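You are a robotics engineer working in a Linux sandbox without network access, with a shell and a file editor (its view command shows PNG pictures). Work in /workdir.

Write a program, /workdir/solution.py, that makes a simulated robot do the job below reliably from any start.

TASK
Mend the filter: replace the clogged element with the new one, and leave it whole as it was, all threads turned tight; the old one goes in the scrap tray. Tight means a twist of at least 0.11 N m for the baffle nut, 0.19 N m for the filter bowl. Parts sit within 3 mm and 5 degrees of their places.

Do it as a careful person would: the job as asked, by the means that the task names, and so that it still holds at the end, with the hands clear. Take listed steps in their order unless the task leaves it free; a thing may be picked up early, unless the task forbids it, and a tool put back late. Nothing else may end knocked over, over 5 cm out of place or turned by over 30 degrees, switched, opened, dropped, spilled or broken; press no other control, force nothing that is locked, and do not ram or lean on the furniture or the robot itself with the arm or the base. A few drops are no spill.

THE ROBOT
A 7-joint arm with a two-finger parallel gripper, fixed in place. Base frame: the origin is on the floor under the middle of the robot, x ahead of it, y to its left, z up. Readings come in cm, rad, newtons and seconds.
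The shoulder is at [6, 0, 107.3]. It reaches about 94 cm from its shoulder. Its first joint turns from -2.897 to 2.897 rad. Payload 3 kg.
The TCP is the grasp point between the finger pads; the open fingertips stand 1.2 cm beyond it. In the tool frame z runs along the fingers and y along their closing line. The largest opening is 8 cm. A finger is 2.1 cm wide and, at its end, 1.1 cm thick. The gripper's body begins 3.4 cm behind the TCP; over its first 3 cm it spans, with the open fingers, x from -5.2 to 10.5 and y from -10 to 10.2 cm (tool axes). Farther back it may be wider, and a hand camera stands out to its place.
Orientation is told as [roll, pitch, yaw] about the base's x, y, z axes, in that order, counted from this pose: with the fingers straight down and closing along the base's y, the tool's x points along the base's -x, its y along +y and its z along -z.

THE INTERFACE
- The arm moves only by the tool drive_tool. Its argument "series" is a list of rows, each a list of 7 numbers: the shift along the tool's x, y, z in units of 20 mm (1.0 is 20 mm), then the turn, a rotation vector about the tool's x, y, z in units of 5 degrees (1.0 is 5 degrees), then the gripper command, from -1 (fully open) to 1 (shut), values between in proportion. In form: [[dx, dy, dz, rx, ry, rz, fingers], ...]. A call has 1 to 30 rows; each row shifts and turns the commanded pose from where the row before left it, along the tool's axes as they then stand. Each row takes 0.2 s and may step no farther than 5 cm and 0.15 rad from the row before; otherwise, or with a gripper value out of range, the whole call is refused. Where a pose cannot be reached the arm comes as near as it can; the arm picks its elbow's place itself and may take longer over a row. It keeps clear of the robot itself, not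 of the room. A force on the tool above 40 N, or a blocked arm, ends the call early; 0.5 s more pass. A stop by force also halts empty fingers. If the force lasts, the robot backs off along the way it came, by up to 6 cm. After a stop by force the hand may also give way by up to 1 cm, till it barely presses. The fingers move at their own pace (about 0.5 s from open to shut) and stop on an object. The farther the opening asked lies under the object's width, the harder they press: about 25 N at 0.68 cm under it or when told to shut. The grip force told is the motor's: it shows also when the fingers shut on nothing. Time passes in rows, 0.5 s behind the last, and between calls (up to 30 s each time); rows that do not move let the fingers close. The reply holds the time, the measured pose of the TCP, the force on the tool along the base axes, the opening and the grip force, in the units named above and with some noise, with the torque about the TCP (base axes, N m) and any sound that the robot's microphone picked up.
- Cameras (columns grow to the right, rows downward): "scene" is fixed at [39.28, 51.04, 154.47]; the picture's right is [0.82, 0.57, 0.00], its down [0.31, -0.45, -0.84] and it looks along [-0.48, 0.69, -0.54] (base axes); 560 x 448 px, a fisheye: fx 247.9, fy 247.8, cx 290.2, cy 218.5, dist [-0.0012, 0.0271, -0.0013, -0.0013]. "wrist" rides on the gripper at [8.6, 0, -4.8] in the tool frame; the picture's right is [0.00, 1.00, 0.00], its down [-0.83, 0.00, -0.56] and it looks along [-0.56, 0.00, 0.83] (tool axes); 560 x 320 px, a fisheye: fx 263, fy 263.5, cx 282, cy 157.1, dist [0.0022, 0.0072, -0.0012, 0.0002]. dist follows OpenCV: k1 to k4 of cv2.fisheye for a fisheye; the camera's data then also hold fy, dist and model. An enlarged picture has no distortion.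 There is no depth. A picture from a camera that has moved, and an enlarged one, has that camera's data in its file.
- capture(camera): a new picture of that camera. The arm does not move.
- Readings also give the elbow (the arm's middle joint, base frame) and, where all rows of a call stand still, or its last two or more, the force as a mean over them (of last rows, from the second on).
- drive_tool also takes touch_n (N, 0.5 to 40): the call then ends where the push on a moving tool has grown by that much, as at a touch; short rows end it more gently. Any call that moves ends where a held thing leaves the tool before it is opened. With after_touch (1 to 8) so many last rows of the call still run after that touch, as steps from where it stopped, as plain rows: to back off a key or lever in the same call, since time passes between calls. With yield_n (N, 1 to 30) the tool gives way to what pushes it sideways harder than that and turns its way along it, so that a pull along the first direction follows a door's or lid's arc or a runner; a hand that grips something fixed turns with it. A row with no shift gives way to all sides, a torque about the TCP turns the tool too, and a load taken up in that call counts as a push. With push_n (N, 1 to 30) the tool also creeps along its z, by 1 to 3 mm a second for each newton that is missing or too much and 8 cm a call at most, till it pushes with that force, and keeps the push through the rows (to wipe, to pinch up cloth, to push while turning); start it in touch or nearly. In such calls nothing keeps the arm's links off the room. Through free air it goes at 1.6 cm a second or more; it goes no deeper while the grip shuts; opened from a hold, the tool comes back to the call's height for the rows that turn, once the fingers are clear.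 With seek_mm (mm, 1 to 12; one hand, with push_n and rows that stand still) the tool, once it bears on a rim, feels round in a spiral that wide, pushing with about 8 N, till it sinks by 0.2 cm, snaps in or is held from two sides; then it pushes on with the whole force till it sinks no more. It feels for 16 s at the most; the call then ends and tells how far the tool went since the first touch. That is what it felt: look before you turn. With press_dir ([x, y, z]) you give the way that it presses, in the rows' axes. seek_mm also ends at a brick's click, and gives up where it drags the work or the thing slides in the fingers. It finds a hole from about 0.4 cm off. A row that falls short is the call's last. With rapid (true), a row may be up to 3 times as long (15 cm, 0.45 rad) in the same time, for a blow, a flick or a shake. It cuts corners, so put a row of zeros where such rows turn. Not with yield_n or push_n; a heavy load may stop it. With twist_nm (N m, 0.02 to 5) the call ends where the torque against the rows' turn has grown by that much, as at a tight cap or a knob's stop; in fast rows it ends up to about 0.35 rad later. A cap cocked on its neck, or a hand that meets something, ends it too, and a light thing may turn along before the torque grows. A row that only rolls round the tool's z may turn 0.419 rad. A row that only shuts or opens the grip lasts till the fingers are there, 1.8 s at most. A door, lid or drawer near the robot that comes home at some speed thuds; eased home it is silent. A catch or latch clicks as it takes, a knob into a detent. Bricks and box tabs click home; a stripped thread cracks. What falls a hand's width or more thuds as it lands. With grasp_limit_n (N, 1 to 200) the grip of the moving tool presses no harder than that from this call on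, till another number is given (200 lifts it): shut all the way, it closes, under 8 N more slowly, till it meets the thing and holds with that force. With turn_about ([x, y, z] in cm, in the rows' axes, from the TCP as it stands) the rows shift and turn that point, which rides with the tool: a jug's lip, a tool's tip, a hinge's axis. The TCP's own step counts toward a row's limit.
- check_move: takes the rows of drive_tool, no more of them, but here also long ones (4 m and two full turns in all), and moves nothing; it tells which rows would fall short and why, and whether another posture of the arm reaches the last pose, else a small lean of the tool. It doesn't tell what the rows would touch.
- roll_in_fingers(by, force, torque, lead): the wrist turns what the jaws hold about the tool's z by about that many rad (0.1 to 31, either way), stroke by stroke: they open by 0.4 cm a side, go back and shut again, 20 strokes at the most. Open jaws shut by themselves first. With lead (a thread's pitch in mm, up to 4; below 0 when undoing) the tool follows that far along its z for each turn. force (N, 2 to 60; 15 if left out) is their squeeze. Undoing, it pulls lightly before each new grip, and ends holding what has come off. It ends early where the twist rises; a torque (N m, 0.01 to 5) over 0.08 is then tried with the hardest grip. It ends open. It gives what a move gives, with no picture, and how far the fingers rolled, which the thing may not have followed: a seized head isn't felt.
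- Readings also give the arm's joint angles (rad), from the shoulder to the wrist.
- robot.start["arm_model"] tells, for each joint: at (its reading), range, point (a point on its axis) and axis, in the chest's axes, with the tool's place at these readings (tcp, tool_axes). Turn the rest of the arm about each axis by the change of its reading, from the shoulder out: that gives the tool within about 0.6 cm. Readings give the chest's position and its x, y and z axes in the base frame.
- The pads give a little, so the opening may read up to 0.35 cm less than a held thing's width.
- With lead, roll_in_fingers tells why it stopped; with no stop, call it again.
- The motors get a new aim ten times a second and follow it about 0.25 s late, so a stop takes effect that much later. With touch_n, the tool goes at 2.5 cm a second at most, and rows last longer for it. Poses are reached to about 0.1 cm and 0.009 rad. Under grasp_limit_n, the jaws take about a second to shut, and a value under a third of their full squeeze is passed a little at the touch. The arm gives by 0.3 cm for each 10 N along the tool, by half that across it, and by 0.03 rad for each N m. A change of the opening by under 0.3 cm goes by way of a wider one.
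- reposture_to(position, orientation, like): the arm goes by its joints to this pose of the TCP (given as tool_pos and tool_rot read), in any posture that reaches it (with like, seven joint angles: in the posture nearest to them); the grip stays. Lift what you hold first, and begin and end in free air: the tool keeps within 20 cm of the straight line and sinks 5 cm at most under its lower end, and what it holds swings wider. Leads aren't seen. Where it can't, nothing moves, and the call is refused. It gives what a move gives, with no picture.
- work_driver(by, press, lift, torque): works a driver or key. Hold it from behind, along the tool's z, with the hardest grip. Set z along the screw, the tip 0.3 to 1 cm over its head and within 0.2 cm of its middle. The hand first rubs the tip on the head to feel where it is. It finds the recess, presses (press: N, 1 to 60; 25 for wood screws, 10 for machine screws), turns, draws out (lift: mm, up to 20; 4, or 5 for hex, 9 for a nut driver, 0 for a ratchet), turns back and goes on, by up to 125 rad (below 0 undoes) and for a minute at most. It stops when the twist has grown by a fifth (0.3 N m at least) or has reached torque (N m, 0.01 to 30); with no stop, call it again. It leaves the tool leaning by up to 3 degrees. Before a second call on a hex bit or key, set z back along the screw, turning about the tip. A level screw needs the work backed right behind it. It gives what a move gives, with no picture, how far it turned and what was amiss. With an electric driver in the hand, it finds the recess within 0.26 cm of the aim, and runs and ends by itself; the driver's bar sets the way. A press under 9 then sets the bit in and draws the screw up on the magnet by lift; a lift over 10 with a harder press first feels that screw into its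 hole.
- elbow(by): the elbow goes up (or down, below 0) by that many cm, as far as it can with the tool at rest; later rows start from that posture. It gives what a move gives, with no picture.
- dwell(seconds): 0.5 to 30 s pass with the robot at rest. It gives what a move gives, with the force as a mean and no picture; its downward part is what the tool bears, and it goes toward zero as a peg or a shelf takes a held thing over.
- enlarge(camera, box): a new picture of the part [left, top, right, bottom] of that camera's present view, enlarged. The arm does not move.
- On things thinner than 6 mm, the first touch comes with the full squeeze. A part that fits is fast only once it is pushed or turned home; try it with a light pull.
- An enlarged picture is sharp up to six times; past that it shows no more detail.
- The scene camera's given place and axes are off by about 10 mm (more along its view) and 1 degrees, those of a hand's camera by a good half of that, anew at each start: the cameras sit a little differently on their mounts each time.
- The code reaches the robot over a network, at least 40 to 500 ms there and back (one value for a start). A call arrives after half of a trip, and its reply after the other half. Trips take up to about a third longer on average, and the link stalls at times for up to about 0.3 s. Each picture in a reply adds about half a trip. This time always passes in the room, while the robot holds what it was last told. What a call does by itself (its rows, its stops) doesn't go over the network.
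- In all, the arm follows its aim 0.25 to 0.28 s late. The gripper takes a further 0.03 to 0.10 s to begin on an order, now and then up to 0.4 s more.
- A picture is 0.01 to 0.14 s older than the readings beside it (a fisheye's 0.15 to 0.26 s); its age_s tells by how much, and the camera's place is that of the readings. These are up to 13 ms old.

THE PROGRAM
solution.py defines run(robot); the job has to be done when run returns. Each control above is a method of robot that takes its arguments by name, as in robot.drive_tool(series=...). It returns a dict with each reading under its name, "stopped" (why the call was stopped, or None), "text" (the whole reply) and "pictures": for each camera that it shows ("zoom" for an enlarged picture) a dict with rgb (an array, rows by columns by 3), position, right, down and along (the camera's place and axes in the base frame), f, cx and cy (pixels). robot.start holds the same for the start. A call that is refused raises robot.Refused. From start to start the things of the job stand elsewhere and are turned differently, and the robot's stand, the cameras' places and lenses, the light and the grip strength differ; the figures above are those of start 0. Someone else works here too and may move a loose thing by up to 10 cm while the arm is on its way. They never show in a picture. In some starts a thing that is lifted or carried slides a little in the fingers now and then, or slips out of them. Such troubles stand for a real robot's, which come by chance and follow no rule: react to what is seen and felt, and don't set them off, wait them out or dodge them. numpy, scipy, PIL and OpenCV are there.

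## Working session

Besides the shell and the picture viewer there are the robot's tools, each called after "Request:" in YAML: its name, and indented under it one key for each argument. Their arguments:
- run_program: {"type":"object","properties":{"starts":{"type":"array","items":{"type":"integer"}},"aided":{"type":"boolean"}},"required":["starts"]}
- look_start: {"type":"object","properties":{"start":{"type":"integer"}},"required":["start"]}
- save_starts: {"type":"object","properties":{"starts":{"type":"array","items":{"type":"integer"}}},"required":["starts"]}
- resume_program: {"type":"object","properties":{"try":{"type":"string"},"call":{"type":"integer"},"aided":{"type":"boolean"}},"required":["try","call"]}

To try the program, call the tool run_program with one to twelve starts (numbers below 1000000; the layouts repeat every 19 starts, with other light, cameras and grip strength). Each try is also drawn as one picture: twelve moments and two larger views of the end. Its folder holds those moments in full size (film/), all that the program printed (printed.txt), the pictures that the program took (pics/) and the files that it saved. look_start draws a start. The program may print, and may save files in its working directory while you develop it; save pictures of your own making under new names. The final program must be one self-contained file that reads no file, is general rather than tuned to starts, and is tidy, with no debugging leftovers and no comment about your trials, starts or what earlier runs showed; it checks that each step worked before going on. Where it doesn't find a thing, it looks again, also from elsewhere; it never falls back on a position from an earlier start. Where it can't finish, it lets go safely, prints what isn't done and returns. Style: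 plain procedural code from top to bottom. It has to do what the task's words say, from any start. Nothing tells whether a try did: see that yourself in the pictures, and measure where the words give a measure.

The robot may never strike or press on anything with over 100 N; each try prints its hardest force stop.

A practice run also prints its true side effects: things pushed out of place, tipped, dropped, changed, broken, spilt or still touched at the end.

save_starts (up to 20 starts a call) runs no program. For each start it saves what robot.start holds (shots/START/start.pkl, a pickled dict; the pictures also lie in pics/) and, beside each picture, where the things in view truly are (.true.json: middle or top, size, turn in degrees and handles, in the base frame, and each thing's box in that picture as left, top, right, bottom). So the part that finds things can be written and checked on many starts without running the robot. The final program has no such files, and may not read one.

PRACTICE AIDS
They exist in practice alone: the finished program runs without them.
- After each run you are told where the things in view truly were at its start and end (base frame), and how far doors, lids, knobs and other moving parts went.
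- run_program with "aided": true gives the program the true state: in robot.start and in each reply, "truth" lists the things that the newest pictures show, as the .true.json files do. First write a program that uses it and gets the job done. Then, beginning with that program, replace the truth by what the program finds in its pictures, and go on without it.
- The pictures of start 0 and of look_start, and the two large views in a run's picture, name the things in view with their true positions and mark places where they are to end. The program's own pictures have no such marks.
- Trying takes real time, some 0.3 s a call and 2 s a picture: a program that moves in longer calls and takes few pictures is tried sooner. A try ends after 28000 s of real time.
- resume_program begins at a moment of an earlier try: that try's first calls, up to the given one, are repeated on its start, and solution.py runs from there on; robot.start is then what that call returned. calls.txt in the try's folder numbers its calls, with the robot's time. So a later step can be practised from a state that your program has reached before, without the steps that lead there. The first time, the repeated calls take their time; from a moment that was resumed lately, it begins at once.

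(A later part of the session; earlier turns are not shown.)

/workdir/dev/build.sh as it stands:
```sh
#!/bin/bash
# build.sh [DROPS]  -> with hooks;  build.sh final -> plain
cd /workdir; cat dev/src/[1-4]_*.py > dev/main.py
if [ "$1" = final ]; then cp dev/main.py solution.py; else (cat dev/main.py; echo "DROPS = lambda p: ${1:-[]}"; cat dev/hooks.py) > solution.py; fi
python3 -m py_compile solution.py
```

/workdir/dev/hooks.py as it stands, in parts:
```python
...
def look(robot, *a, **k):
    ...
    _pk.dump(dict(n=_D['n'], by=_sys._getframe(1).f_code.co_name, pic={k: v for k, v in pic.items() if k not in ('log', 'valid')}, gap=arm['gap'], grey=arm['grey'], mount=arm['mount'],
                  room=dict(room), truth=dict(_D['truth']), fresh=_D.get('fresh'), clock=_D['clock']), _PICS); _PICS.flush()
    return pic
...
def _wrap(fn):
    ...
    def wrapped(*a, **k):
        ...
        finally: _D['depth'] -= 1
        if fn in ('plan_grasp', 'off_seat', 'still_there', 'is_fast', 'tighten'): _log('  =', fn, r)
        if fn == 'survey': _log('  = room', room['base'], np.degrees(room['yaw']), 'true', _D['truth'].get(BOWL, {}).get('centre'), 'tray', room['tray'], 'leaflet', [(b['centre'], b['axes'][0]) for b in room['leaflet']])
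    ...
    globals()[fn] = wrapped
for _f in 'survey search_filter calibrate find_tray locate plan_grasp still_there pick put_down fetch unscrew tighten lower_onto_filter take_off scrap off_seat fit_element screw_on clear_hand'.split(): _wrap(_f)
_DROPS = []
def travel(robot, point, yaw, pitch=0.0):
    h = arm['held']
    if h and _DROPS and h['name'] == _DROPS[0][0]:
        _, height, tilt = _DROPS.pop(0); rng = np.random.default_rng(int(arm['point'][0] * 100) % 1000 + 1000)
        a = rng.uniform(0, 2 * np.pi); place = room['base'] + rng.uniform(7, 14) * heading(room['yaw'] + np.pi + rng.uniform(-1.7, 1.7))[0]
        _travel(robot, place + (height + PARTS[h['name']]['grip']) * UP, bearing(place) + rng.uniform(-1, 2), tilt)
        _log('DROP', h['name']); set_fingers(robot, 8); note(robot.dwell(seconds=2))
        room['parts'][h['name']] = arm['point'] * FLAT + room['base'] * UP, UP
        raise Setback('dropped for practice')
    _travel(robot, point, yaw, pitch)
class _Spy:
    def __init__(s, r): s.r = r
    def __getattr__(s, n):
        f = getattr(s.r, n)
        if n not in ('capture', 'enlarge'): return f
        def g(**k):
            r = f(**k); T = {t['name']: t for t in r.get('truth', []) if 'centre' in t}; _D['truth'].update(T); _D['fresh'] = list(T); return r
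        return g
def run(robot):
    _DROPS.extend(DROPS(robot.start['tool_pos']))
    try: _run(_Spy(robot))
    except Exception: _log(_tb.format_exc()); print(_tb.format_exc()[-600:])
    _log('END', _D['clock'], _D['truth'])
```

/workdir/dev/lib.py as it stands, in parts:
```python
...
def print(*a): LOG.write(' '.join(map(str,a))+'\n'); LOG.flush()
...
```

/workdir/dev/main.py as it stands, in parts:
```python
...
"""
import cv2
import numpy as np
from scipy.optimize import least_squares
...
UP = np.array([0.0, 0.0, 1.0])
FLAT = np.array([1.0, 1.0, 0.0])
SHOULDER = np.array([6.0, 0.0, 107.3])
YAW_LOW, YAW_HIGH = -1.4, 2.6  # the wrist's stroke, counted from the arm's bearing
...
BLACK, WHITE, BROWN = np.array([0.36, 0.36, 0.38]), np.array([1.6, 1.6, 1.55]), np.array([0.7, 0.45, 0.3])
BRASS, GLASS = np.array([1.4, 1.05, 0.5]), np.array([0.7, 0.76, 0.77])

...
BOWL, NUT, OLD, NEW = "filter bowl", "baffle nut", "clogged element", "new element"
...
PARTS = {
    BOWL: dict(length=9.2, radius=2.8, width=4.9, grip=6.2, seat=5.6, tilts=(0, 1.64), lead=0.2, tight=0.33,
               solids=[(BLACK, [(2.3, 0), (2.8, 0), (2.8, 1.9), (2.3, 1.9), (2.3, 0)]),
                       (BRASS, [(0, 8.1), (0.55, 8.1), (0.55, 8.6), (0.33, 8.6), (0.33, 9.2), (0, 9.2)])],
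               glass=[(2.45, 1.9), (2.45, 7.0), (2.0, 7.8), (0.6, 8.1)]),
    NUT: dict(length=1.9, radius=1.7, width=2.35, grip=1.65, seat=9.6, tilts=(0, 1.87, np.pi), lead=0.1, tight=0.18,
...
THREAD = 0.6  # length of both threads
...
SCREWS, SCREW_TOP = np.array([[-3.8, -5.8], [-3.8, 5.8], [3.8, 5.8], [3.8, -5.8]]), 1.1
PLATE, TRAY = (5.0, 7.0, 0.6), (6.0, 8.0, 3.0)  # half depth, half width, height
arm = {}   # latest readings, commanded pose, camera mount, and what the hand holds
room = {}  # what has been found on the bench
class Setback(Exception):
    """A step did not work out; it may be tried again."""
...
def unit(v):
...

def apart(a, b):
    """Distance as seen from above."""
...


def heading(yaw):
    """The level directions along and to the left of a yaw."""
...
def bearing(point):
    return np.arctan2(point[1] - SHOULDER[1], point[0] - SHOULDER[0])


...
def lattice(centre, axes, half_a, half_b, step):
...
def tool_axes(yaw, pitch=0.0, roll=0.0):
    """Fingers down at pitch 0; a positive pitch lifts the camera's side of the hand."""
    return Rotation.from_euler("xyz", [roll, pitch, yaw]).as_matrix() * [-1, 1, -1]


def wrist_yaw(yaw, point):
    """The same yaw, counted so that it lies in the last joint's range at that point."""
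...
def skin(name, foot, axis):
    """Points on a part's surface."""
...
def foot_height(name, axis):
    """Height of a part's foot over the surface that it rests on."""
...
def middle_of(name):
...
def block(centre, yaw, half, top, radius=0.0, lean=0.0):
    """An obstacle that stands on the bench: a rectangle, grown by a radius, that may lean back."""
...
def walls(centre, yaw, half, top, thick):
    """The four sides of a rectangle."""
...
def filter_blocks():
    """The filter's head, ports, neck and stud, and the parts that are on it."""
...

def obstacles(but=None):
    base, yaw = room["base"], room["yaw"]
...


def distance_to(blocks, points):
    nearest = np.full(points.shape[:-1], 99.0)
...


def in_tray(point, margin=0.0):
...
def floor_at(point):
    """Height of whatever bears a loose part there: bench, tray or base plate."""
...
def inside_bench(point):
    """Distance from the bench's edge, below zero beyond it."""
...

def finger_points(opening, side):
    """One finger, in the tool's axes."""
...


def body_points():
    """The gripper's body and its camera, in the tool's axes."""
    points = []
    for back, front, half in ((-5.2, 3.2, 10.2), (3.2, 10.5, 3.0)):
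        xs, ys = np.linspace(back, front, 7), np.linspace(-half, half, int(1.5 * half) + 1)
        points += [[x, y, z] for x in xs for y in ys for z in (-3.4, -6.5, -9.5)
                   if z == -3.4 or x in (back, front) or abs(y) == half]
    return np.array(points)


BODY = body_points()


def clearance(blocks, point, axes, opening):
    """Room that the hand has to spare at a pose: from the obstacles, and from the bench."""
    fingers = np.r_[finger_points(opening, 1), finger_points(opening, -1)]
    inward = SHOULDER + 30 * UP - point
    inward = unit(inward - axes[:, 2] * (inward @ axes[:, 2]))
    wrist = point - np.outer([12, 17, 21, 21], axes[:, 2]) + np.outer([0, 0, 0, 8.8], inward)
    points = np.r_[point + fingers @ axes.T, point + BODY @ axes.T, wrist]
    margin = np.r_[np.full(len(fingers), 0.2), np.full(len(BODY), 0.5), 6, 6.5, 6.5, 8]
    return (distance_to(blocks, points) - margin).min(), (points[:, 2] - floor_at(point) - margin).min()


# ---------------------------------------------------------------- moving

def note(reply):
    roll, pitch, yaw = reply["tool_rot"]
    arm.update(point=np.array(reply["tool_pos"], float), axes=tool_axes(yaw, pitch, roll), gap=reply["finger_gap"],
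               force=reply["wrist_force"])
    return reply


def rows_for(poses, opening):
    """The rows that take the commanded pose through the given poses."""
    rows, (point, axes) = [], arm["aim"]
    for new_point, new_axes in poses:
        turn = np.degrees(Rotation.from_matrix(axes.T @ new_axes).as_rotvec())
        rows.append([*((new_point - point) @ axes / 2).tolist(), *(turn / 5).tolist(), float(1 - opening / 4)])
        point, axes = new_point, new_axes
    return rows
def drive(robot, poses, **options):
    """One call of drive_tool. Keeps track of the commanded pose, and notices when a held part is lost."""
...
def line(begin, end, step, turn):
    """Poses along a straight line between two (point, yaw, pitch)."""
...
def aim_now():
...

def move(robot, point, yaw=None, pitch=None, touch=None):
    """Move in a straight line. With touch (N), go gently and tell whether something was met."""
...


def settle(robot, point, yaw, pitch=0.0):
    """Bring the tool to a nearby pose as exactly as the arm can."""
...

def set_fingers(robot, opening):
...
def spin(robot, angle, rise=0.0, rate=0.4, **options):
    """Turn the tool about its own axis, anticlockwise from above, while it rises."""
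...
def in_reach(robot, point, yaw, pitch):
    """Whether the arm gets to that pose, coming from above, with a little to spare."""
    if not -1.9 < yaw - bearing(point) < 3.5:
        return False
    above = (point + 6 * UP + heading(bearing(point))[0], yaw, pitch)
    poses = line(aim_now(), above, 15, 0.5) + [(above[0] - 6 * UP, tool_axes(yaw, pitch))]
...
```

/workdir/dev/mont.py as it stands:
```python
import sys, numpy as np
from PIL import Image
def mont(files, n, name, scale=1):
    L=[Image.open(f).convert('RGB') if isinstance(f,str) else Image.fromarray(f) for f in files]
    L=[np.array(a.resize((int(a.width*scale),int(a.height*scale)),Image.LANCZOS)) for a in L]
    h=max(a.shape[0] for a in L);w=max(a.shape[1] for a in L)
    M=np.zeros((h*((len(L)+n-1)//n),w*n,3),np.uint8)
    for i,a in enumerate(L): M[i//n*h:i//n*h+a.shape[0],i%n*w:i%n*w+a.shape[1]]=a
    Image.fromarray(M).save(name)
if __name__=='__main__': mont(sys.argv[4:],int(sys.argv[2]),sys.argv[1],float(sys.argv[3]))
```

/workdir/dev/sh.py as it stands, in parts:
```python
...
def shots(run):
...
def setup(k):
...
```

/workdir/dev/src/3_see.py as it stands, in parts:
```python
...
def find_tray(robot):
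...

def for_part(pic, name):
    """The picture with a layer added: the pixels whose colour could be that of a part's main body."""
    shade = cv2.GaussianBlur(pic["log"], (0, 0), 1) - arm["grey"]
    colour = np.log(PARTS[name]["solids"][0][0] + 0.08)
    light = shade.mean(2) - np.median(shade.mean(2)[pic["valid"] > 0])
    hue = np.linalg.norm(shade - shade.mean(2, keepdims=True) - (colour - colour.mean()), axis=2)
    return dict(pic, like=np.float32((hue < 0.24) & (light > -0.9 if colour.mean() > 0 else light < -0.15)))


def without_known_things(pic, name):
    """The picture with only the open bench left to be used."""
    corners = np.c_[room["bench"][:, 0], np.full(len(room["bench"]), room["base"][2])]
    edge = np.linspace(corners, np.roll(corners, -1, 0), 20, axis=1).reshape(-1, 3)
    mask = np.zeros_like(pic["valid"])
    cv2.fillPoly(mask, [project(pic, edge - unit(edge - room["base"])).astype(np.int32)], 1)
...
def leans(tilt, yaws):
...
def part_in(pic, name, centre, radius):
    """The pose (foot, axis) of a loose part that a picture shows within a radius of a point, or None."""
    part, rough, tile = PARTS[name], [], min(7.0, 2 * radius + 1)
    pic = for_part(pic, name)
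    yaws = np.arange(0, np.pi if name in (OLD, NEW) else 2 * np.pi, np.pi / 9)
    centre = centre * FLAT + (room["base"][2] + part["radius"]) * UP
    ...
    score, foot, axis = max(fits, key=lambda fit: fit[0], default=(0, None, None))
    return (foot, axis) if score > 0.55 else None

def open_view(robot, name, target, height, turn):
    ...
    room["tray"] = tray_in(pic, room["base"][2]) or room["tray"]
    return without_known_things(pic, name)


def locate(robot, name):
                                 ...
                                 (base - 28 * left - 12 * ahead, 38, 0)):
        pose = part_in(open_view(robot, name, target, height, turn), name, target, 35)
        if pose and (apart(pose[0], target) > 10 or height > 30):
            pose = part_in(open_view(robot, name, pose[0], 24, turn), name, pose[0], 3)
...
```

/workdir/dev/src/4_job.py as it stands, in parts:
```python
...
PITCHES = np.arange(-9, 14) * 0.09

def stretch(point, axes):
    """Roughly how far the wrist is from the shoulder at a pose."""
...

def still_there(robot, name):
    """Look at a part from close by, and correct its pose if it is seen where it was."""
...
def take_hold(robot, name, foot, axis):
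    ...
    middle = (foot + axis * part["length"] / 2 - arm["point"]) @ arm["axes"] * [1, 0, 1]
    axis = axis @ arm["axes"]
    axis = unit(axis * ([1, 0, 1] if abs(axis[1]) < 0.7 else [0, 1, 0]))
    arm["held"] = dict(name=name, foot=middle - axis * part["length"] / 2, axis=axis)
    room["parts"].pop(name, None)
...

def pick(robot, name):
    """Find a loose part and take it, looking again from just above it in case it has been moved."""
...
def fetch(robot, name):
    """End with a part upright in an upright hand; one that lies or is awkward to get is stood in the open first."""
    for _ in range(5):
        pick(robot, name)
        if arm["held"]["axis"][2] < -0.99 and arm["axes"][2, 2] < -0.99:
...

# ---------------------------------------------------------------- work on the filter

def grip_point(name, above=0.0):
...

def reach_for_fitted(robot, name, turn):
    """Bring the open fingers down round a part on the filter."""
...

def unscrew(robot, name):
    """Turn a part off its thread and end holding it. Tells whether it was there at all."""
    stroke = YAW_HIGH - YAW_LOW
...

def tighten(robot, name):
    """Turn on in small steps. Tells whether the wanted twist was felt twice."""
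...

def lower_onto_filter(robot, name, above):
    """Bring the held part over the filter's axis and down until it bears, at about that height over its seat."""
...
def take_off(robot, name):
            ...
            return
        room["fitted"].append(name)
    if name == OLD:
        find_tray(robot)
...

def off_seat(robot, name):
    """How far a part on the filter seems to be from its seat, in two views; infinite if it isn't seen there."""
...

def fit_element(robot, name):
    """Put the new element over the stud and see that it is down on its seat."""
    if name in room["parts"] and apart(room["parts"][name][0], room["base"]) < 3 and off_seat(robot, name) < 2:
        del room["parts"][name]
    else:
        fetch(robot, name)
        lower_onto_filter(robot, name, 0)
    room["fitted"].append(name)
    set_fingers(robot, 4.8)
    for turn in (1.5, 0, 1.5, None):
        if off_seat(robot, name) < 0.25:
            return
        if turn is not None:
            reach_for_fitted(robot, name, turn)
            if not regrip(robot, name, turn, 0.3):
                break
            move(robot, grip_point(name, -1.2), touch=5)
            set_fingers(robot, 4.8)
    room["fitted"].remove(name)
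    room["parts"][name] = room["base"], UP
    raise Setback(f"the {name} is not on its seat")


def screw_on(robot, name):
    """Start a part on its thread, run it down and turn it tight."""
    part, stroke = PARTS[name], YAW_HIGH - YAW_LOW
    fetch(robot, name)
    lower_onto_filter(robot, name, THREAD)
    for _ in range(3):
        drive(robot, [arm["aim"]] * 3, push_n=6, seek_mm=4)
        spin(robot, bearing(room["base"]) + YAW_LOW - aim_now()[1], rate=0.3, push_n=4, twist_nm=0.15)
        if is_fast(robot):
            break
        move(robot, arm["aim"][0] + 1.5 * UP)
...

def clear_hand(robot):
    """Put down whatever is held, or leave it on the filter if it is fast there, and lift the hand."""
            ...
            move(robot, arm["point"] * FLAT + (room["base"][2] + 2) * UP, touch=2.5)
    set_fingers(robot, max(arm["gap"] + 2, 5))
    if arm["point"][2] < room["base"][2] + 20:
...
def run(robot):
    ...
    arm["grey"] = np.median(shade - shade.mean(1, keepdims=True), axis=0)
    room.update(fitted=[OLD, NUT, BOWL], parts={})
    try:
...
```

```bash
cd /workdir && cp -r dev/src dev/src_015 && python3 - <<'EOF'
import re
def sub(path, old, new, count=1):
    s=open(path).read(); assert s.count(old)>=1, (path, old[:60]); open(path,'w').write(s.replace(old,new,count))
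def cut(path, a, b, new):
    s=open(path).read(); i=s.index(a); j=s.index(b,i) if b else len(s); open(path,'w').write(s[:i]+new+s[j:])
H='dev/src/1_head.py'
sub(H,'import cv2\n','from contextlib import suppress\n\nimport cv2\n')
sub(H,'BRASS, GLASS = np.array([1.4, 1.05, 0.5]), np.array([0.7, 0.76, 0.77])','SLATE, BRASS, GLASS = np.array([0.5, 0.5, 0.52]), np.array([1.4, 1.05, 0.5]), np.array([0.7, 0.76, 0.77])')
sub(H,'(BLACK, [(2.3, 0), (2.8, 0), (2.8, 1.9), (2.3, 1.9), (2.3, 0)])','(SLATE, [(2.2, 0), (2.74, 0), (2.74, 2.0), (2.2, 2.0), (2.2, 0)])')
sub(H,'glass=[(2.45, 1.9), (2.45, 7.0), (2.0, 7.8), (0.6, 8.1)]','glass=[(2.42, 2.0), (2.42, 4.3), (2.42, 6.6), (2.25, 7.3), (1.75, 7.85), (0.6, 8.1)]')
sub(H,'np.arctan2(point[1] - SHOULDER[1], point[0] - SHOULDER[0])','np.arctan2(point[..., 1] - SHOULDER[1], point[..., 0] - SHOULDER[0])')
sub(H,'''    return Rotation.from_euler("xyz", [roll, pitch, yaw]).as_matrix() * [-1, 1, -1]''','''    angles = np.stack(np.broadcast_arrays(roll, pitch, yaw), -1)
    return Rotation.from_euler("xyz", angles).as_matrix() * [-1, 1, -1]''')
cut(H,'def obstacles(but=None):','def distance_to(','''def fixtures():
    """All obstacles but the loose parts."""
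    base, yaw = room["base"], room["yaw"]
    return (filter_blocks() + room["leaflet"] + walls(*room["tray"], np.add(TRAY[:2], 0.15), TRAY[2], 0.9)
            + walls(base, yaw, PLATE[:2], PLATE[2], 0.2)
            + [block(base + screw, 0, (0, 0), SCREW_TOP, 0.5) for screw in SCREWS @ heading(yaw)])


def part_block(name):
    part, (foot, axis) = PARTS[name], room["parts"][name]
    top = skin(name, foot, axis)[:, 2].max() - room["base"][2]
    if abs(axis[2]) > 0.7:
        return block(foot, 0, (0, 0), top, part["radius"])
    return block(middle_of(name), np.arctan2(axis[1], axis[0]), (part["length"] / 2 + 0.3, part["radius"]), top)


def obstacles(but=None):
    return fixtures() + [part_block(name) for name in room["parts"] if name != but]


''')
cut(H,'def finger_points(',None,'''def body_points():
    """The gripper's body and its camera, in the tool's axes."""
    points = []
    for back, front, half in ((-5.2, 3.2, 10.2), (3.2, 10.5, 3.0)):
        xs, ys = np.linspace(back, front, 7), np.linspace(-half, half, int(1.5 * half) + 1)
        points += [[x, y, z] for x in xs for y in ys for z in (-3.4, -6.5, -9.5)
                   if z == -3.4 or x in (back, front) or abs(y) == half]
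    return np.array(points)


BODY = body_points()
FINGER = np.array([[x, y, z] for z, thick in ((1.2, 1.1), (0, 1.4), (-1.2, 1.8), (-3.4, 2.9))
                   for x in (-1.05, 0, 1.05) for y in (0, thick)])


def finger_points(opening, side):
    """One finger, in the tool's axes."""
    return (FINGER + np.multiply.outer(opening, [[0, 0.5, 0]])) * [1, side, 1]


def carried(local, points, axes):
    """Where points that ride with the tool are, for each of several poses."""
    return points[:, None] + local @ axes.transpose(0, 2, 1)


def wrist_of(points, axes, towards):
    """The middle of the wrist, which stands off the tool's axis on the side that the arm comes from."""
    along, inward = axes[..., 2], towards - points
    return points - 21 * along + 8.8 * unit(inward - along * (inward * along).sum(-1, keepdims=True))


def hand_at(points, axes, opening):
    """Spheres that cover the fingers, the gripper's body and the wrist at several poses: (centres, radii)."""
    pieces = [(finger_points(opening, 1), 0.2), (finger_points(opening, -1), 0.2), (BODY, 0.5),
              (np.outer([-12, -17, -21], UP), 6.4)]
    centres = [carried(local, points, axes) for local, _ in pieces] + [wrist_of(points, axes, SHOULDER + 30 * UP)[:, None]]
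    radii = [np.full(local.shape[-2], radius) for local, radius in pieces] + [[8]]
    return np.concatenate(centres, 1), np.concatenate(radii)


def room_beside(blocks, hand):
    return (distance_to(blocks, hand[0]) - hand[1]).min(1)


def room_below(floor, hand):
    return (hand[0][..., 2] - floor - hand[1]).min(1)
''')
M='dev/src/2_move.py'
cut(M,'def move(robot','def settle(','''def follow(robot, poses, touch=None):
    """Go through the poses. With touch (N), stop at a contact and tell whether there was one."""
    for first in range(0, len(poses), 30):
        stopped = drive(robot, poses[first:first + 30], **({"touch_n": touch} if touch else {}))["stopped"]
        if stopped and touch and "out of reach" not in stopped:
            return True
        if stopped:
            raise Setback(f"a move was stopped ({stopped})")
    return False


def move(robot, point, yaw=None, pitch=None, touch=None):
    """Move in a straight line; with touch, gently."""
    begin = aim_now()
    end = (point, begin[1] if yaw is None else yaw, begin[2] if pitch is None else pitch)
    return follow(robot, line(begin, end, 0.3 if touch else 2.0 if arm["held"] else 4.0, 0.11), touch)


''')
sub(M,'''    if not -1.9 < yaw - bearing(point) < 3.5:
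        return False
''','')
cut(M,'def travel(',None,'''def travel(robot, point, yaw, pitch=0.0):
    """Go to a pose over the obstacles. A held part is carried low, so that it cannot fall far."""
    blocks, held, bench = obstacles(), arm["held"], room["base"][2]
    poses = [arm["aim"]] + line(aim_now(), (point, yaw, pitch), 2.0 if held else 3.0, 0.11)
    points, axes = (np.array(column) for column in zip(*poses))
    points[1:-1, 2] = points[:, 2].min() if held else points[:, 2].max()
    tight = np.arange(len(points))
    while tight.size:
        hand = hand_at(points[tight], axes[tight], max(arm["gap"], arm["opening"]))
        spare = np.minimum(room_beside(blocks, hand), room_below(bench + 0.5, hand))
        if held:
            load = carried(skin(**held), points[tight], axes[tight]), 0.4
            spare = np.minimum.reduce([spare, room_beside(blocks, load), room_below(bench + 0.5, load)])
        tight = tight[spare < (1.2 if held else 1.6)]
        points[tight, 2] += 0.3
    rows_apart = np.abs(np.subtract.outer(*2 * [np.arange(len(points))]))
    points[:, 2] = (points[:, 2] - 2.5 * np.maximum(rows_apart - 1, 0)).max(1)
    if points[0, 2] > arm["aim"][0][2] + 0.1:
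        move(robot, points[0])
    follow(robot, list(zip(points, axes))[1:])
    if points[-1, 2] > point[2] + 0.1:
        move(robot, point)
''')
S='dev/src/3_see.py'
cut(S,'def for_part(','def without_known_things','''def for_part(pic, name):
    """The picture without glints on glass, and with a layer added: the pixels that have the part's colour."""
    if "glass" in PARTS[name]:
        size = int(0.75 * pic["f"] / (pic["eye"][2] - room["base"][2])) | 1
        disc = cv2.getStructuringElement(cv2.MORPH_ELLIPSE, (size, size))
        pic = dict(pic, log=cv2.morphologyEx(pic["log"], cv2.MORPH_OPEN, disc))
    shade = cv2.GaussianBlur(pic["log"], (0, 0), 1) - arm["grey"]
    colour = np.log(PARTS[name]["solids"][0][0] + 0.08)
    light = shade.mean(2) - np.median(shade.mean(2)[pic["valid"] > 0])
    hue = np.linalg.norm(shade - shade.mean(2, keepdims=True) - (colour - colour.mean()), axis=2)
    return dict(pic, like=np.float32((hue < 0.24) & (light > -0.9 if colour.mean() > 0 else light < -0.15)))


''')
sub(S,'''    part, rough, tile = PARTS[name], [], min(7.0, 2 * radius + 1)
    pic = for_part(pic, name)
''','''    part, rough, tile = PARTS[name], [], 7.0
''')
sub(S,'return (foot, axis) if score > 0.55 else None','return (foot, axis) if score > 0.52 else None')
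sub(S,'    return without_known_things(pic, name)\n','    return without_known_things(for_part(pic, name), name)\n')
sub(S,'''        pose = part_in(open_view(robot, name, target, height, turn), name, target, 35)
        if pose and (apart(pose[0], target) > 10 or height > 30):''','''        pic = open_view(robot, name, target, height, turn)
        pose = part_in(pic, name, last, 3) or part_in(pic, name, target, 35)
        if pose and (apart(pose[0], target) > 5 or height > 30):''')
J='dev/src/4_job.py'
cut(J,'def stretch(','def still_there(','''def fan(point, first_yaw, pitches):
    """The ways in which the hand could be held at a point: (yaws, pitches, tool axes)."""
    yaws, pitches = np.meshgrid(wrist_yaw(first_yaw + np.arange(24) * np.pi / 12, point), pitches)
    return yaws.ravel(), pitches.ravel(), tool_axes(yaws.ravel(), pitches.ravel())


def best_in_reach(robot, costs, points, yaws, pitches):
    """The number of the cheapest pose that the arm reaches, or None. Far and wound-up poses cost more."""
    stretch = np.linalg.norm(wrist_of(points, tool_axes(yaws, pitches), SHOULDER) - SHOULDER, axis=1)
    turns = yaws - bearing(points)
    costs = costs + 0.1 * np.maximum(stretch - 68, 0) + 0.03 * np.abs(turns - 0.3)
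    usable = np.flatnonzero(np.isfinite(costs) & (stretch < 73) & (turns > -1.9) & (turns < 3.5))
    for number in usable[np.argsort(costs[usable])][:60]:
        if in_reach(robot, points[number], yaws[number], pitches[number]):
            return number
    return None


def as_held(name, axis):
    """A part's axis in the tool's axes, once the fingers have squared it. An element may go either end up."""
    axis = unit(axis * np.where(np.abs(axis[..., 1:2]) < 0.7, [1, 0, 1], [0, 1, 0]))
    return axis * np.where((name in (OLD, NEW)) & (axis[..., 2:] > 0), -1, 1)


def plan_grasp(robot, name, may_shift):
    """A grasp (point, yaw, pitch, opening) from which a part can be stood up, and the parts that are in its way."""
    part, (foot, axis), middle = PARTS[name], room["parts"][name], middle_of(name)
    floor = floor_at(middle)
    yaws, pitches, axes = fan(middle, np.arctan2(axis[1], axis[0]) if abs(axis[2]) < 0.7 else bearing(middle), PITCHES)
    held = as_held(name, axis @ axes)
    agreement, square, tilt = (axis @ axes * held).sum(1), held[:, 1] == 0, angle_from(-held[:, 2])
    offset = (part["grip"] - part["length"] / 2 + 0.3 * (tilt > 0.1)) * (square & (axis[2] > -0.7))
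    points = middle + np.outer(np.sign(agreement) * offset, axis)
    points[:, 2] = np.maximum(points[:, 2], floor + 0.35 + 1.2 * np.cos(pitches) + 1.05 * np.abs(np.sin(pitches)))
    inside = (skin(name, foot, axis) - points[:, None]) @ axes
    openings = np.minimum(8, 2 * np.abs(inside[..., 1]).max(1) + 1.8)
    hand = hand_at(points, axes, openings)

    verticals = tool_axes(0, PITCHES)[:, 2]
    verticals = verticals[(BODY @ verticals.T).min(0) + part["grip"] > 0.2]
    skew, lean_left = angle_from(np.abs(agreement)), angle_from((held @ verticals.T).max(1))
    costs = (2 * lean_left + 1.5 * skew + 0.25 * (pitches ** 2 + np.minimum(tilt ** 2, 2))
             + (1.5 if "lead" in part else 0.3) * (tilt > 0.01))
    fits = np.where(square, skew < 0.55, (skew < 0.3) & (part["length"] < 6)) & (inside[..., 2].min(1) > -3.25)
    costs[~fits | (room_below(floor, hand) <= 0)] = np.inf
    spare = {other: room_beside([part_block(other)], hand) for other in room["parts"] if other != name}
    for other, beside in [(None, room_beside(fixtures(), hand)), *spare.items()]:
        costs += np.where(beside > 0, 0.4 * np.maximum(1.5 - beside, 0) ** 2, 4 if other and may_shift else np.inf)
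    best = best_in_reach(robot, costs, points, yaws, pitches)
    if best is None:
        raise Setback(f"there is no way to grasp the {name} where it lies")
    return (points[best], yaws[best], pitches[best], openings[best]), [o for o in spare if spare[o][best] <= 0]


''')
sub(H,'def apart(a, b):','''def angle_from(cosine):
    return np.arccos(np.clip(cosine, -1, 1))


def apart(a, b):''')
sub(J,'''    axis = axis @ arm["axes"]
    axis = unit(axis * ([1, 0, 1] if abs(axis[1]) < 0.7 else [0, 1, 0]))
''','''    axis = as_held(name, axis @ arm["axes"])
''')
cut(J,'def pick(','# ---------------------------------------------------------------- work on the filter','''def pick(robot, name, may_shift=True):
    """Find a loose part and take it, looking again from just above it. Tells whether it was found."""
    doubted = room["base"]
    for _ in range(8):
        if not locate(robot, name):
            return False
        (point, yaw, pitch, opening), in_the_way = plan_grasp(robot, name, may_shift)
        if in_the_way:
            if pick(robot, in_the_way[0], may_shift=False):
                put_down(robot, free_places())
            continue
        rise = skin(name, *room["parts"][name])[:, 2].max() + 3.2 - point[2] - 8 * min(pitch, 0)
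        before = middle_of(name)
        travel(robot, point + (rise + 2) * UP, yaw, pitch)
        set_fingers(robot, opening)
        move(robot, point + rise * UP)
        if not still_there(robot, name) and apart(before, doubted) > 0.5:
            doubted = before
            continue
        point = point + (middle_of(name) - before) * FLAT
        settle(robot, point + rise * UP, yaw, pitch)
        if not move(robot, point, touch=4) and take_hold(robot, name, *room["parts"][name]):
            move(robot, arm["aim"][0] + 1.5 * UP, touch=10)
            return True
        set_fingers(robot, opening)
        move(robot, point + rise * UP)
    raise Setback(f"the {name} could not be grasped")


def free_places():
    """Open places on the bench near the filter, the best first. The arm's way to each loose part is kept free."""
    points = lattice(room["base"], heading(room["yaw"]), 30, 30, 2.0).reshape(-1, 3)
    space = np.minimum(distance_to(obstacles(), points), [inside_bench(point) - 3 for point in points])
    merit = np.minimum(space, 8) - 0.15 * apart(points, room["base"]) - 0.5 * np.maximum(apart(points, SHOULDER) - 68, 0)
    for foot, _ in room["parts"].values():
        lane = np.clip(apart(foot, SHOULDER) - 70, 0, 12) * heading(bearing(foot))[0]
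        merit -= 0.4 * np.maximum(17 - np.minimum(apart(points, foot), apart(points, foot - lane)), 0)
    return [points[i] for i in np.argsort(-merit) if space[i] > 3.5 and not in_tray(points[i])]


def plan_release(robot, place):
    """The pose that stands the held part on a place, as nearly upright as may be, or None.

    Gives point, yaw and pitch, the lean that the part has then, and the room that is left under the hand.
    """
    held = arm["held"]
    upright = np.clip(np.arctan2(held["axis"][0], -held["axis"][2]), PITCHES[0], PITCHES[-1])
    yaws, pitches, axes = fan(place, aim_now()[1], np.r_[PITCHES, upright])
    points = place - axes @ held["foot"] * FLAT - np.outer((axes[:, 2] @ skin(**held).T).min(1), UP)
    hand = hand_at(points, axes, min(8, arm["gap"] + 2.2))
    beside, below = room_beside(obstacles(), hand), room_below(floor_at(place), hand)
    leans_left = angle_from(axes[:, 2] @ held["axis"])
    costs = 8 * leans_left + 0.4 * np.maximum(2 - beside, 0) + 0.05 * np.abs(yaws - aim_now()[1]) + 0.1 * np.abs(pitches)
    costs[(beside < 0.3) | (below < -0.4)] = np.inf
    points -= np.outer(np.minimum(below, 0), UP)
    best = best_in_reach(robot, costs, points, yaws, pitches)
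    return None if best is None else (points[best], yaws[best], pitches[best], leans_left[best], below[best])


def put_down(robot, places):
    """Set the held part down at the first place that will do."""
    name, opening = arm["held"]["name"], arm["gap"] + 2.2
    for place in places[:12]:
        place = place * FLAT + floor_at(place) * UP
        plan = plan_release(robot, place)
        if plan:
            break
    else:
        raise Setback(f"there is no place to put the {name} down")
    point, yaw, pitch, _, below = plan
    travel(robot, point + 2.5 * UP, yaw, pitch)
    move(robot, point - np.clip(below, 0, 0.6) * UP, touch=2.5)
    set_fingers(robot, arm["gap"] + 0.6)
    set_fingers(robot, opening)
    room["parts"][name] = place, UP
    move(robot, arm["aim"][0] + 4 * UP)


''')
cut(J,'def reach_for_fitted(','def tighten(','''def reach_for_fitted(robot, name, turn, above):
    """Bring the open fingers down round a part on the filter."""
    yaw, part = bearing(room["base"]) + turn, PARTS[name]
    over = grip_point(name, above + part["length"] - part["grip"] + 3)
    travel(robot, over + 2 * UP, yaw)
    set_fingers(robot, 2 * part["radius"] + 2)
    settle(robot, over, yaw)
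    if move(robot, grip_point(name, above), touch=6):
        raise Setback(f"the fingers met something on their way to the {name}")


def is_fast(robot):
    """Pull lightly at the held part. If it comes along, it stays 0.6 cm higher."""
    point = arm["aim"][0]
    for rise in (0.15, 0.3, 0.45, 0.6):
        move(robot, point + rise * UP)
        if arm["force"][2] < -4:
            move(robot, point)
            return True
    return False


def unscrew(robot, name, above):
    """Turn a part off its thread and end holding it. Tells whether it was there at all."""
    stroke = YAW_HIGH - YAW_LOW
    rise = PARTS[name]["lead"] * stroke / (2 * np.pi)
    for count in range(20):
        if not regrip(robot, name, YAW_LOW, min(above + count * rise, THREAD)):
            return False
        move(robot, arm["aim"][0] + 0.08 * UP)
        spin(robot, stroke, rise, twist_nm=1.0)
        if not is_fast(robot):
            return True
    raise Setback(f"the {name} does not come off")


def take_from_filter(robot, name):
    """Free a part that is on the filter and lift it clear. Tells whether it was there."""
    threaded = "lead" in PARTS[name]
    above = 0 if name in room["fitted"] else THREAD
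    room["fitted"].add(name)
    reach_for_fitted(robot, name, YAW_LOW if threaded else 0, above)
    there = unscrew(robot, name, above) if threaded else regrip(robot, name, 0, above)
    room["fitted"].remove(name)
    if there:
        top = room["base"][2] + max(b["top"] for b in filter_blocks())
        if move(robot, arm["aim"][0] * FLAT + (top + 1.7 - arm["held"]["foot"] @ arm["axes"][2]) * UP, touch=12):
            set_fingers(robot, arm["gap"] + 2)
            raise Setback(f"the {name} caught on its way up")
    return there


def fetch(robot, name):
    """End holding a part so that it can go onto the filter; if need be it is first stood up in the open.

    Gives the hand's yaw and pitch for fitting it.
    """
    for _ in range(8):
        if not (pick(robot, name) or take_from_filter(robot, name)):
            raise Setback(f"the {name} was not found")
        if "lead" not in PARTS[name]:
            plan = plan_release(robot, room["base"] + PARTS[name]["seat"] * UP)
            if plan and plan[3] < 0.03:
                return plan[1:3]
        elif arm["held"]["axis"][2] < -0.998:
            return bearing(room["base"]) + YAW_HIGH, 0.0
        put_down(robot, free_places())
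    raise Setback(f"the {name} could not be stood up")


''')
cut(J,'def lower_onto_filter(','def off_seat(','''def lower_onto_filter(robot, name, above, yaw, pitch):
    """Bring the held part over the filter's axis and down until it bears, at about that height over its seat."""
    point = room["base"] + (PARTS[name]["seat"] + above) * UP - tool_axes(yaw, pitch) @ arm["held"]["foot"]
    top = max(b["top"] for b in filter_blocks())
    over = point + (top + 2.2 - PARTS[name]["seat"] - above) * UP
    travel(robot, over, yaw, pitch)
    settle(robot, over, yaw, pitch)
    if over[2] - point[2] > 3:
        if move(robot, point + 2 * UP, touch=3):
            raise Setback(f"the {name} caught on the filter")
        settle(robot, point + 2 * UP, yaw, pitch)
    if not move(robot, point - 0.8 * UP, touch=3):
        raise Setback(f"the {name} did not meet its seat")


def take_off(robot, name):
    """Take a part off the filter and set it down: the old element in the tray, the others on the bench."""
    expected = name in room["fitted"]
    if not expected and locate(robot, name):
        return
    if name == OLD:
        find_tray(robot)
    if take_from_filter(robot, name):
        put_down(robot, [room["tray"][0]] if name == OLD else free_places())
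    elif expected:
        raise Setback(f"the {name} is not on the filter")


def scrap(robot, name):
    """See that the old element is in the tray, and bring it there if it is not."""
    for _ in range(4):
        find_tray(robot)
        if not locate(robot, name):
            raise Setback(f"the {name} was not found")
        if in_tray(middle_of(name), 1.3):
            return
        if pick(robot, name):
            put_down(robot, [room["tray"][0]])
    raise Setback(f"the {name} does not stay in the tray")


''')
cut(J,'def fit_element(','    room["fitted"].append(name)\n    sunk','''def fit_element(robot, name):
    """Put the new element over the stud and see that it is down on its seat."""
    lower_onto_filter(robot, name, 0, *fetch(robot, name))
    room["fitted"].add(name)
    set_fingers(robot, 4.8)
    for turn in (1.5, 0, 1.5, None):
        if off_seat(robot, name) < 0.25:
            return
        if turn is not None:
            reach_for_fitted(robot, name, turn, 0.3)
            if not regrip(robot, name, turn, 0.3):
                break
            move(robot, grip_point(name, -1.2), touch=5)
            set_fingers(robot, 4.8)
    room["fitted"].remove(name)
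    raise Setback(f"the {name} is not on its seat")


def screw_on(robot, name):
    """Start a part on its thread, run it down and turn it tight."""
    part, stroke = PARTS[name], YAW_HIGH - YAW_LOW
    room["fitted"].discard(name)
    yaw, pitch = fetch(robot, name)
    for count in range(3):
        lower_onto_filter(robot, name, THREAD, yaw, pitch)
        if count:
            drive(robot, [arm["aim"]] * 3, push_n=6, seek_mm=4)
        spin(robot, -stroke, rate=0.3, push_n=4, twist_nm=0.15)
        if is_fast(robot):
            break
    else:
        raise Setback(f"the {name} does not take its thread")
''')
s=open(J).read().replace('room["fitted"].append(name)','room["fitted"].add(name)'); open(J,'w').write(s)
sub(J,'        unscrew(robot, name)\n','        unscrew(robot, name, THREAD - sunk)\n')
cut(J,'def clear_hand(','    set_fingers(robot, max(','''def holds_loose_part():
    return arm["held"] and arm["held"]["name"] not in room["fitted"]


def clear_hand(robot):
    """Put down whatever is held, or leave it on the filter if it is fast there, and lift the hand."""
    with suppress(Setback, robot.Refused):
        if holds_loose_part():
            put_down(robot, free_places())
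    with suppress(Setback, robot.Refused):
        if holds_loose_part():
            move(robot, arm["point"] * FLAT + (room["base"][2] + 2) * UP, touch=2.5)
''')
sub(J,'''    for _ in range(5):
        try:''','''    for _ in range(8):
        try:''')
sub(J,'fitted=[OLD, NUT, BOWL]','fitted={OLD, NUT, BOWL}')
K='dev/hooks.py'
sub(K,"room=dict(room),","room=__import__('copy').deepcopy(room),")
sub(K,"'plan_grasp', 'off_seat'","'plan_grasp', 'plan_release', 'off_seat'")
sub(K,"pick put_down fetch","pick plan_release take_from_filter put_down fetch")
EOF
bash dev/build.sh && python3 -m pyflakes dev/main.py 2>/dev/null; wc -l dev/main.py
```

```text
1192 dev/main.py
```

```bash
cd /workdir && cat > dev/t8.py <<'EOF'
from sh import *
import time, collections
class R:
    def check_move(s,**k): return {}
robot=R(); rng=np.random.default_rng(0); stat=collections.Counter()
for run in ['015_start1','015_start2','015_start3','015_start5','015_start7','015_start12','015_start13','015_start16','014_start11']:
    S=shots(run); k=S[min(n for n in S if m.NEW in S[n]['room'].get('parts',{}) and S[n]['by']=='open_view')]; setup(k); room=m.room
    base,H=room['base'],m.heading(room['yaw']); uv=lambda p:np.round(H@(p-base),1)
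    m.arm.update(aim=(base+30*m.UP,m.tool_axes(m.bearing(base))),opening=8,held=None)
    room['parts']={m.NEW:room['parts'][m.NEW]}; room['fitted']=set()
    for n in(m.BOWL,m.NUT): room['parts'][n]=(m.free_places()[0],m.UP)
    room['parts'][m.OLD]=(room['tray'][0]+.55*m.UP,m.UP)
    out=[]
    for n in(m.NEW,m.NUT,m.BOWL):
        t0=time.time(); (p,y,pi,o),b=m.plan_grasp(robot,n,True); out.append(f"{n[-4:]} {uv(room['parts'][n][0])} turn {y-m.bearing(p):.1f} pitch {pi:.2f} {b}")
    print(run,'R %.0f'%m.apart(base,m.SHOULDER),*out,'%.2fs'%(time.time()-t0))
    if len(sys.argv)<2: continue
    keep=dict(room['parts'])
    for n in(m.NEW,m.NUT,m.BOWL,m.OLD):
        done=0
        while done<int(sys.argv[1]):
            room['parts']=dict(keep); room['fitted']={m.BOWL:{m.OLD,m.NUT},m.NUT:{m.OLD}}.get(n,set()) if rng.random()<2 else set()
            room['fitted']={m.NEW if x==m.OLD else x for x in room['fitted']}
            for x in room['fitted']: room['parts'].pop(x)
            c=base+(keep[n][0]-base)*rng.uniform(0,1)*m.FLAT+rng.normal(0,5,3)*m.FLAT
            ax=m.leans(rng.choice(m.PARTS[n]['tilts']),[rng.uniform(0,6.28)])[0]
            foot=c-ax*m.PARTS[n]['length']/2; foot[2]=m.floor_at(c)+m.foot_height(n,ax)
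            sk=np.concatenate([m.skin(n,foot,ax),[c+ax*0]])
            if m.distance_to(m.obstacles(but=n),sk).min()<0.05 or m.inside_bench(c)<0: continue
            done+=1; room['parts'][n]=(foot,ax); tl=round(np.degrees(np.arccos(ax[2])))
            try:
                (p,y,pi,o),b=m.plan_grasp(robot,n,True); r='shift' if b else 'ok'
            except m.Setback: r='NONE'; print('   none',n,tl,uv(c),'axis',np.round(H@ax,2))
            stat[n,tl,r]+=1
for k in sorted(stat): print(k,stat[k])
EOF
time python3 dev/t8.py 14
```

```text
015_start1 R 64 ment [13.7  2.8] turn 2.6 pitch 0.27 []  nut [-12. -12.] turn 0.3 pitch 0.00 [] bowl [-4. 16.] turn 0.3 pitch 0.00 [] 0.34s
015_start2 R 75 ment [-9.6  8. ] turn -0.5 pitch 0.00 []  nut [-12.  24.] turn 0.3 pitch 0.00 [] bowl [-12. -12.] turn 0.3 pitch 0.00 [] 0.40s
   none clogged element 0 [  4.2 -21.4] axis [0. 0.]
   none clogged element 90 [ 8.5 -2.8] axis [-0.54 -0.84]
015_start3 R 65 ment [-7.3 12.8] turn 0.8 pitch 0.00 []  nut [-10.  30.] turn 0.3 pitch 0.00 [] bowl [-12. -12.] turn 0.3 pitch 0.00 [] 0.32s
   none new element 90 [-4.1  2.5] axis [0.25 0.97]
   none filter bowl 94 [-9.1  3.2] axis [ 0.36 -0.93]
   none filter bowl 94 [ -5.6 -16.8] axis [-0.77 -0.64]
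   none clogged element 0 [  3.7 -22.2] axis [0. 0.]
015_start5 R 77 ment [-11.5   2. ] turn -0.3 pitch 0.00 []  nut [-12.  18.] turn 0.3 pitch 0.00 [] bowl [-12. -14.] turn 0.3 pitch 0.00 [] 0.34s
   none clogged element 0 [ -2.4 -31. ] axis [0. 0.]
   none clogged element 0 [  3.8 -22.8] axis [0. 0.]
015_start7 R 63 ment [12.4 23.9] turn 0.3 pitch -0.54 []  nut [-12.   6.] turn -0.5 pitch 0.00 [] bowl [-12. -12.] turn 0.3 pitch 0.00 [] 0.33s
   none filter bowl 94 [-8.7 -5.1] axis [0.9  0.44]
   none filter bowl 94 [-5.4 -9.5] axis [-0.52  0.85]
   none filter bowl 94 [-0.6 -9.7] axis [0.75 0.66]
   none clogged element 0 [ -2.5 -22.6] axis [0. 0.]
   none clogged element 0 [ -2.1 -22.4] axis [0. 0.]
015_start12 R 65 ment [13.7  3.8] turn -0.5 pitch 0.00 []  nut [-12. -12.] turn 0.3 pitch 0.00 [] bowl [-12.  12.] turn 0.3 pitch 0.00 [] 0.31s
   none filter bowl 94 [-9.1  1.7] axis [ 0.71 -0.7 ]
   none filter bowl 94 [-6.  5.] axis [0.9  0.42]
015_start13 R 60 ment [6.4 7.6] turn 0.0 pitch 0.27 []  nut [-12. -12.] turn 0.3 pitch 0.00 [] bowl [-12.  12.] turn 0.3 pitch 0.00 [] 0.38s
   none new element 90 [8.1 1.4] axis [0.65 0.76]
   none new element 90 [7.6 0.3] axis [ 0.5  -0.86]
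   none new element 90 [4.4 2. ] axis [-0.33  0.95]
   none clogged element 0 [ -2.2 -22.5] axis [0. 0.]
   none clogged element 90 [ 1.1 -8.9] axis [-0.83  0.56]
015_start16 R 72 ment [ 9.2 17.5] turn 0.0 pitch -0.54 []  nut [-12.   4.] turn -0.3 pitch 0.00 [] bowl [-12. -12.] turn 0.3 pitch 0.00 [] 0.43s
   none new element 0 [19.9  8.6] axis [0. 0.]
   none new element 0 [13.2 23.6] axis [0. 0.]
   none baffle nut 180 [7.8 0.3] axis [0. 0.]
   none filter bowl 94 [ -0.2 -14.9] axis [-0.99  0.08]
   none filter bowl 94 [-6.8 -2.8] axis [ 0.21 -0.97]
   none clogged element 0 [ -2.  -22.7] axis [0. 0.]
   none clogged element 90 [ 7.7 -2.9] axis [ 0.25 -0.97]
014_start11 R 65 ment [-9.9  3.4] turn -0.3 pitch 0.00 []  nut [-4. 20.] turn 0.3 pitch 0.00 [] bowl [-12. -14.] turn 0.3 pitch 0.00 [] 0.36s
   none baffle nut 107 [ 7.4 -0.6] axis [-0.57 -0.77]
   none baffle nut 107 [3.9 4.9] axis [ 0.9  -0.33]
('baffle nut', 0, 'ok') 35
('baffle nut', 107, 'NONE') 2
('baffle nut', 107, 'ok') 37
('baffle nut', 107, 'shift') 6
('baffle nut', 180, 'NONE') 1
('baffle nut', 180, 'ok') 43
('baffle nut', 180, 'shift') 2
('clogged element', 0, 'NONE') 8
('clogged element', 0, 'ok') 51
('clogged element', 0, 'shift') 8
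('clogged element', 90, 'NONE') 3
('clogged element', 90, 'ok') 47
('clogged element', 90, 'shift') 9
('filter bowl', 0, 'ok') 69
('filter bowl', 94, 'NONE') 9
('filter bowl', 94, 'ok') 48
('new element', 0, 'NONE') 2
('new element', 0, 'ok') 59
('new element', 0, 'shift') 1
('new element', 90, 'NONE') 4
('new element', 90, 'ok') 57
('new element', 90, 'shift') 3
real	3m12.685s
user	3m6.899s
sys	0m5.578s
```

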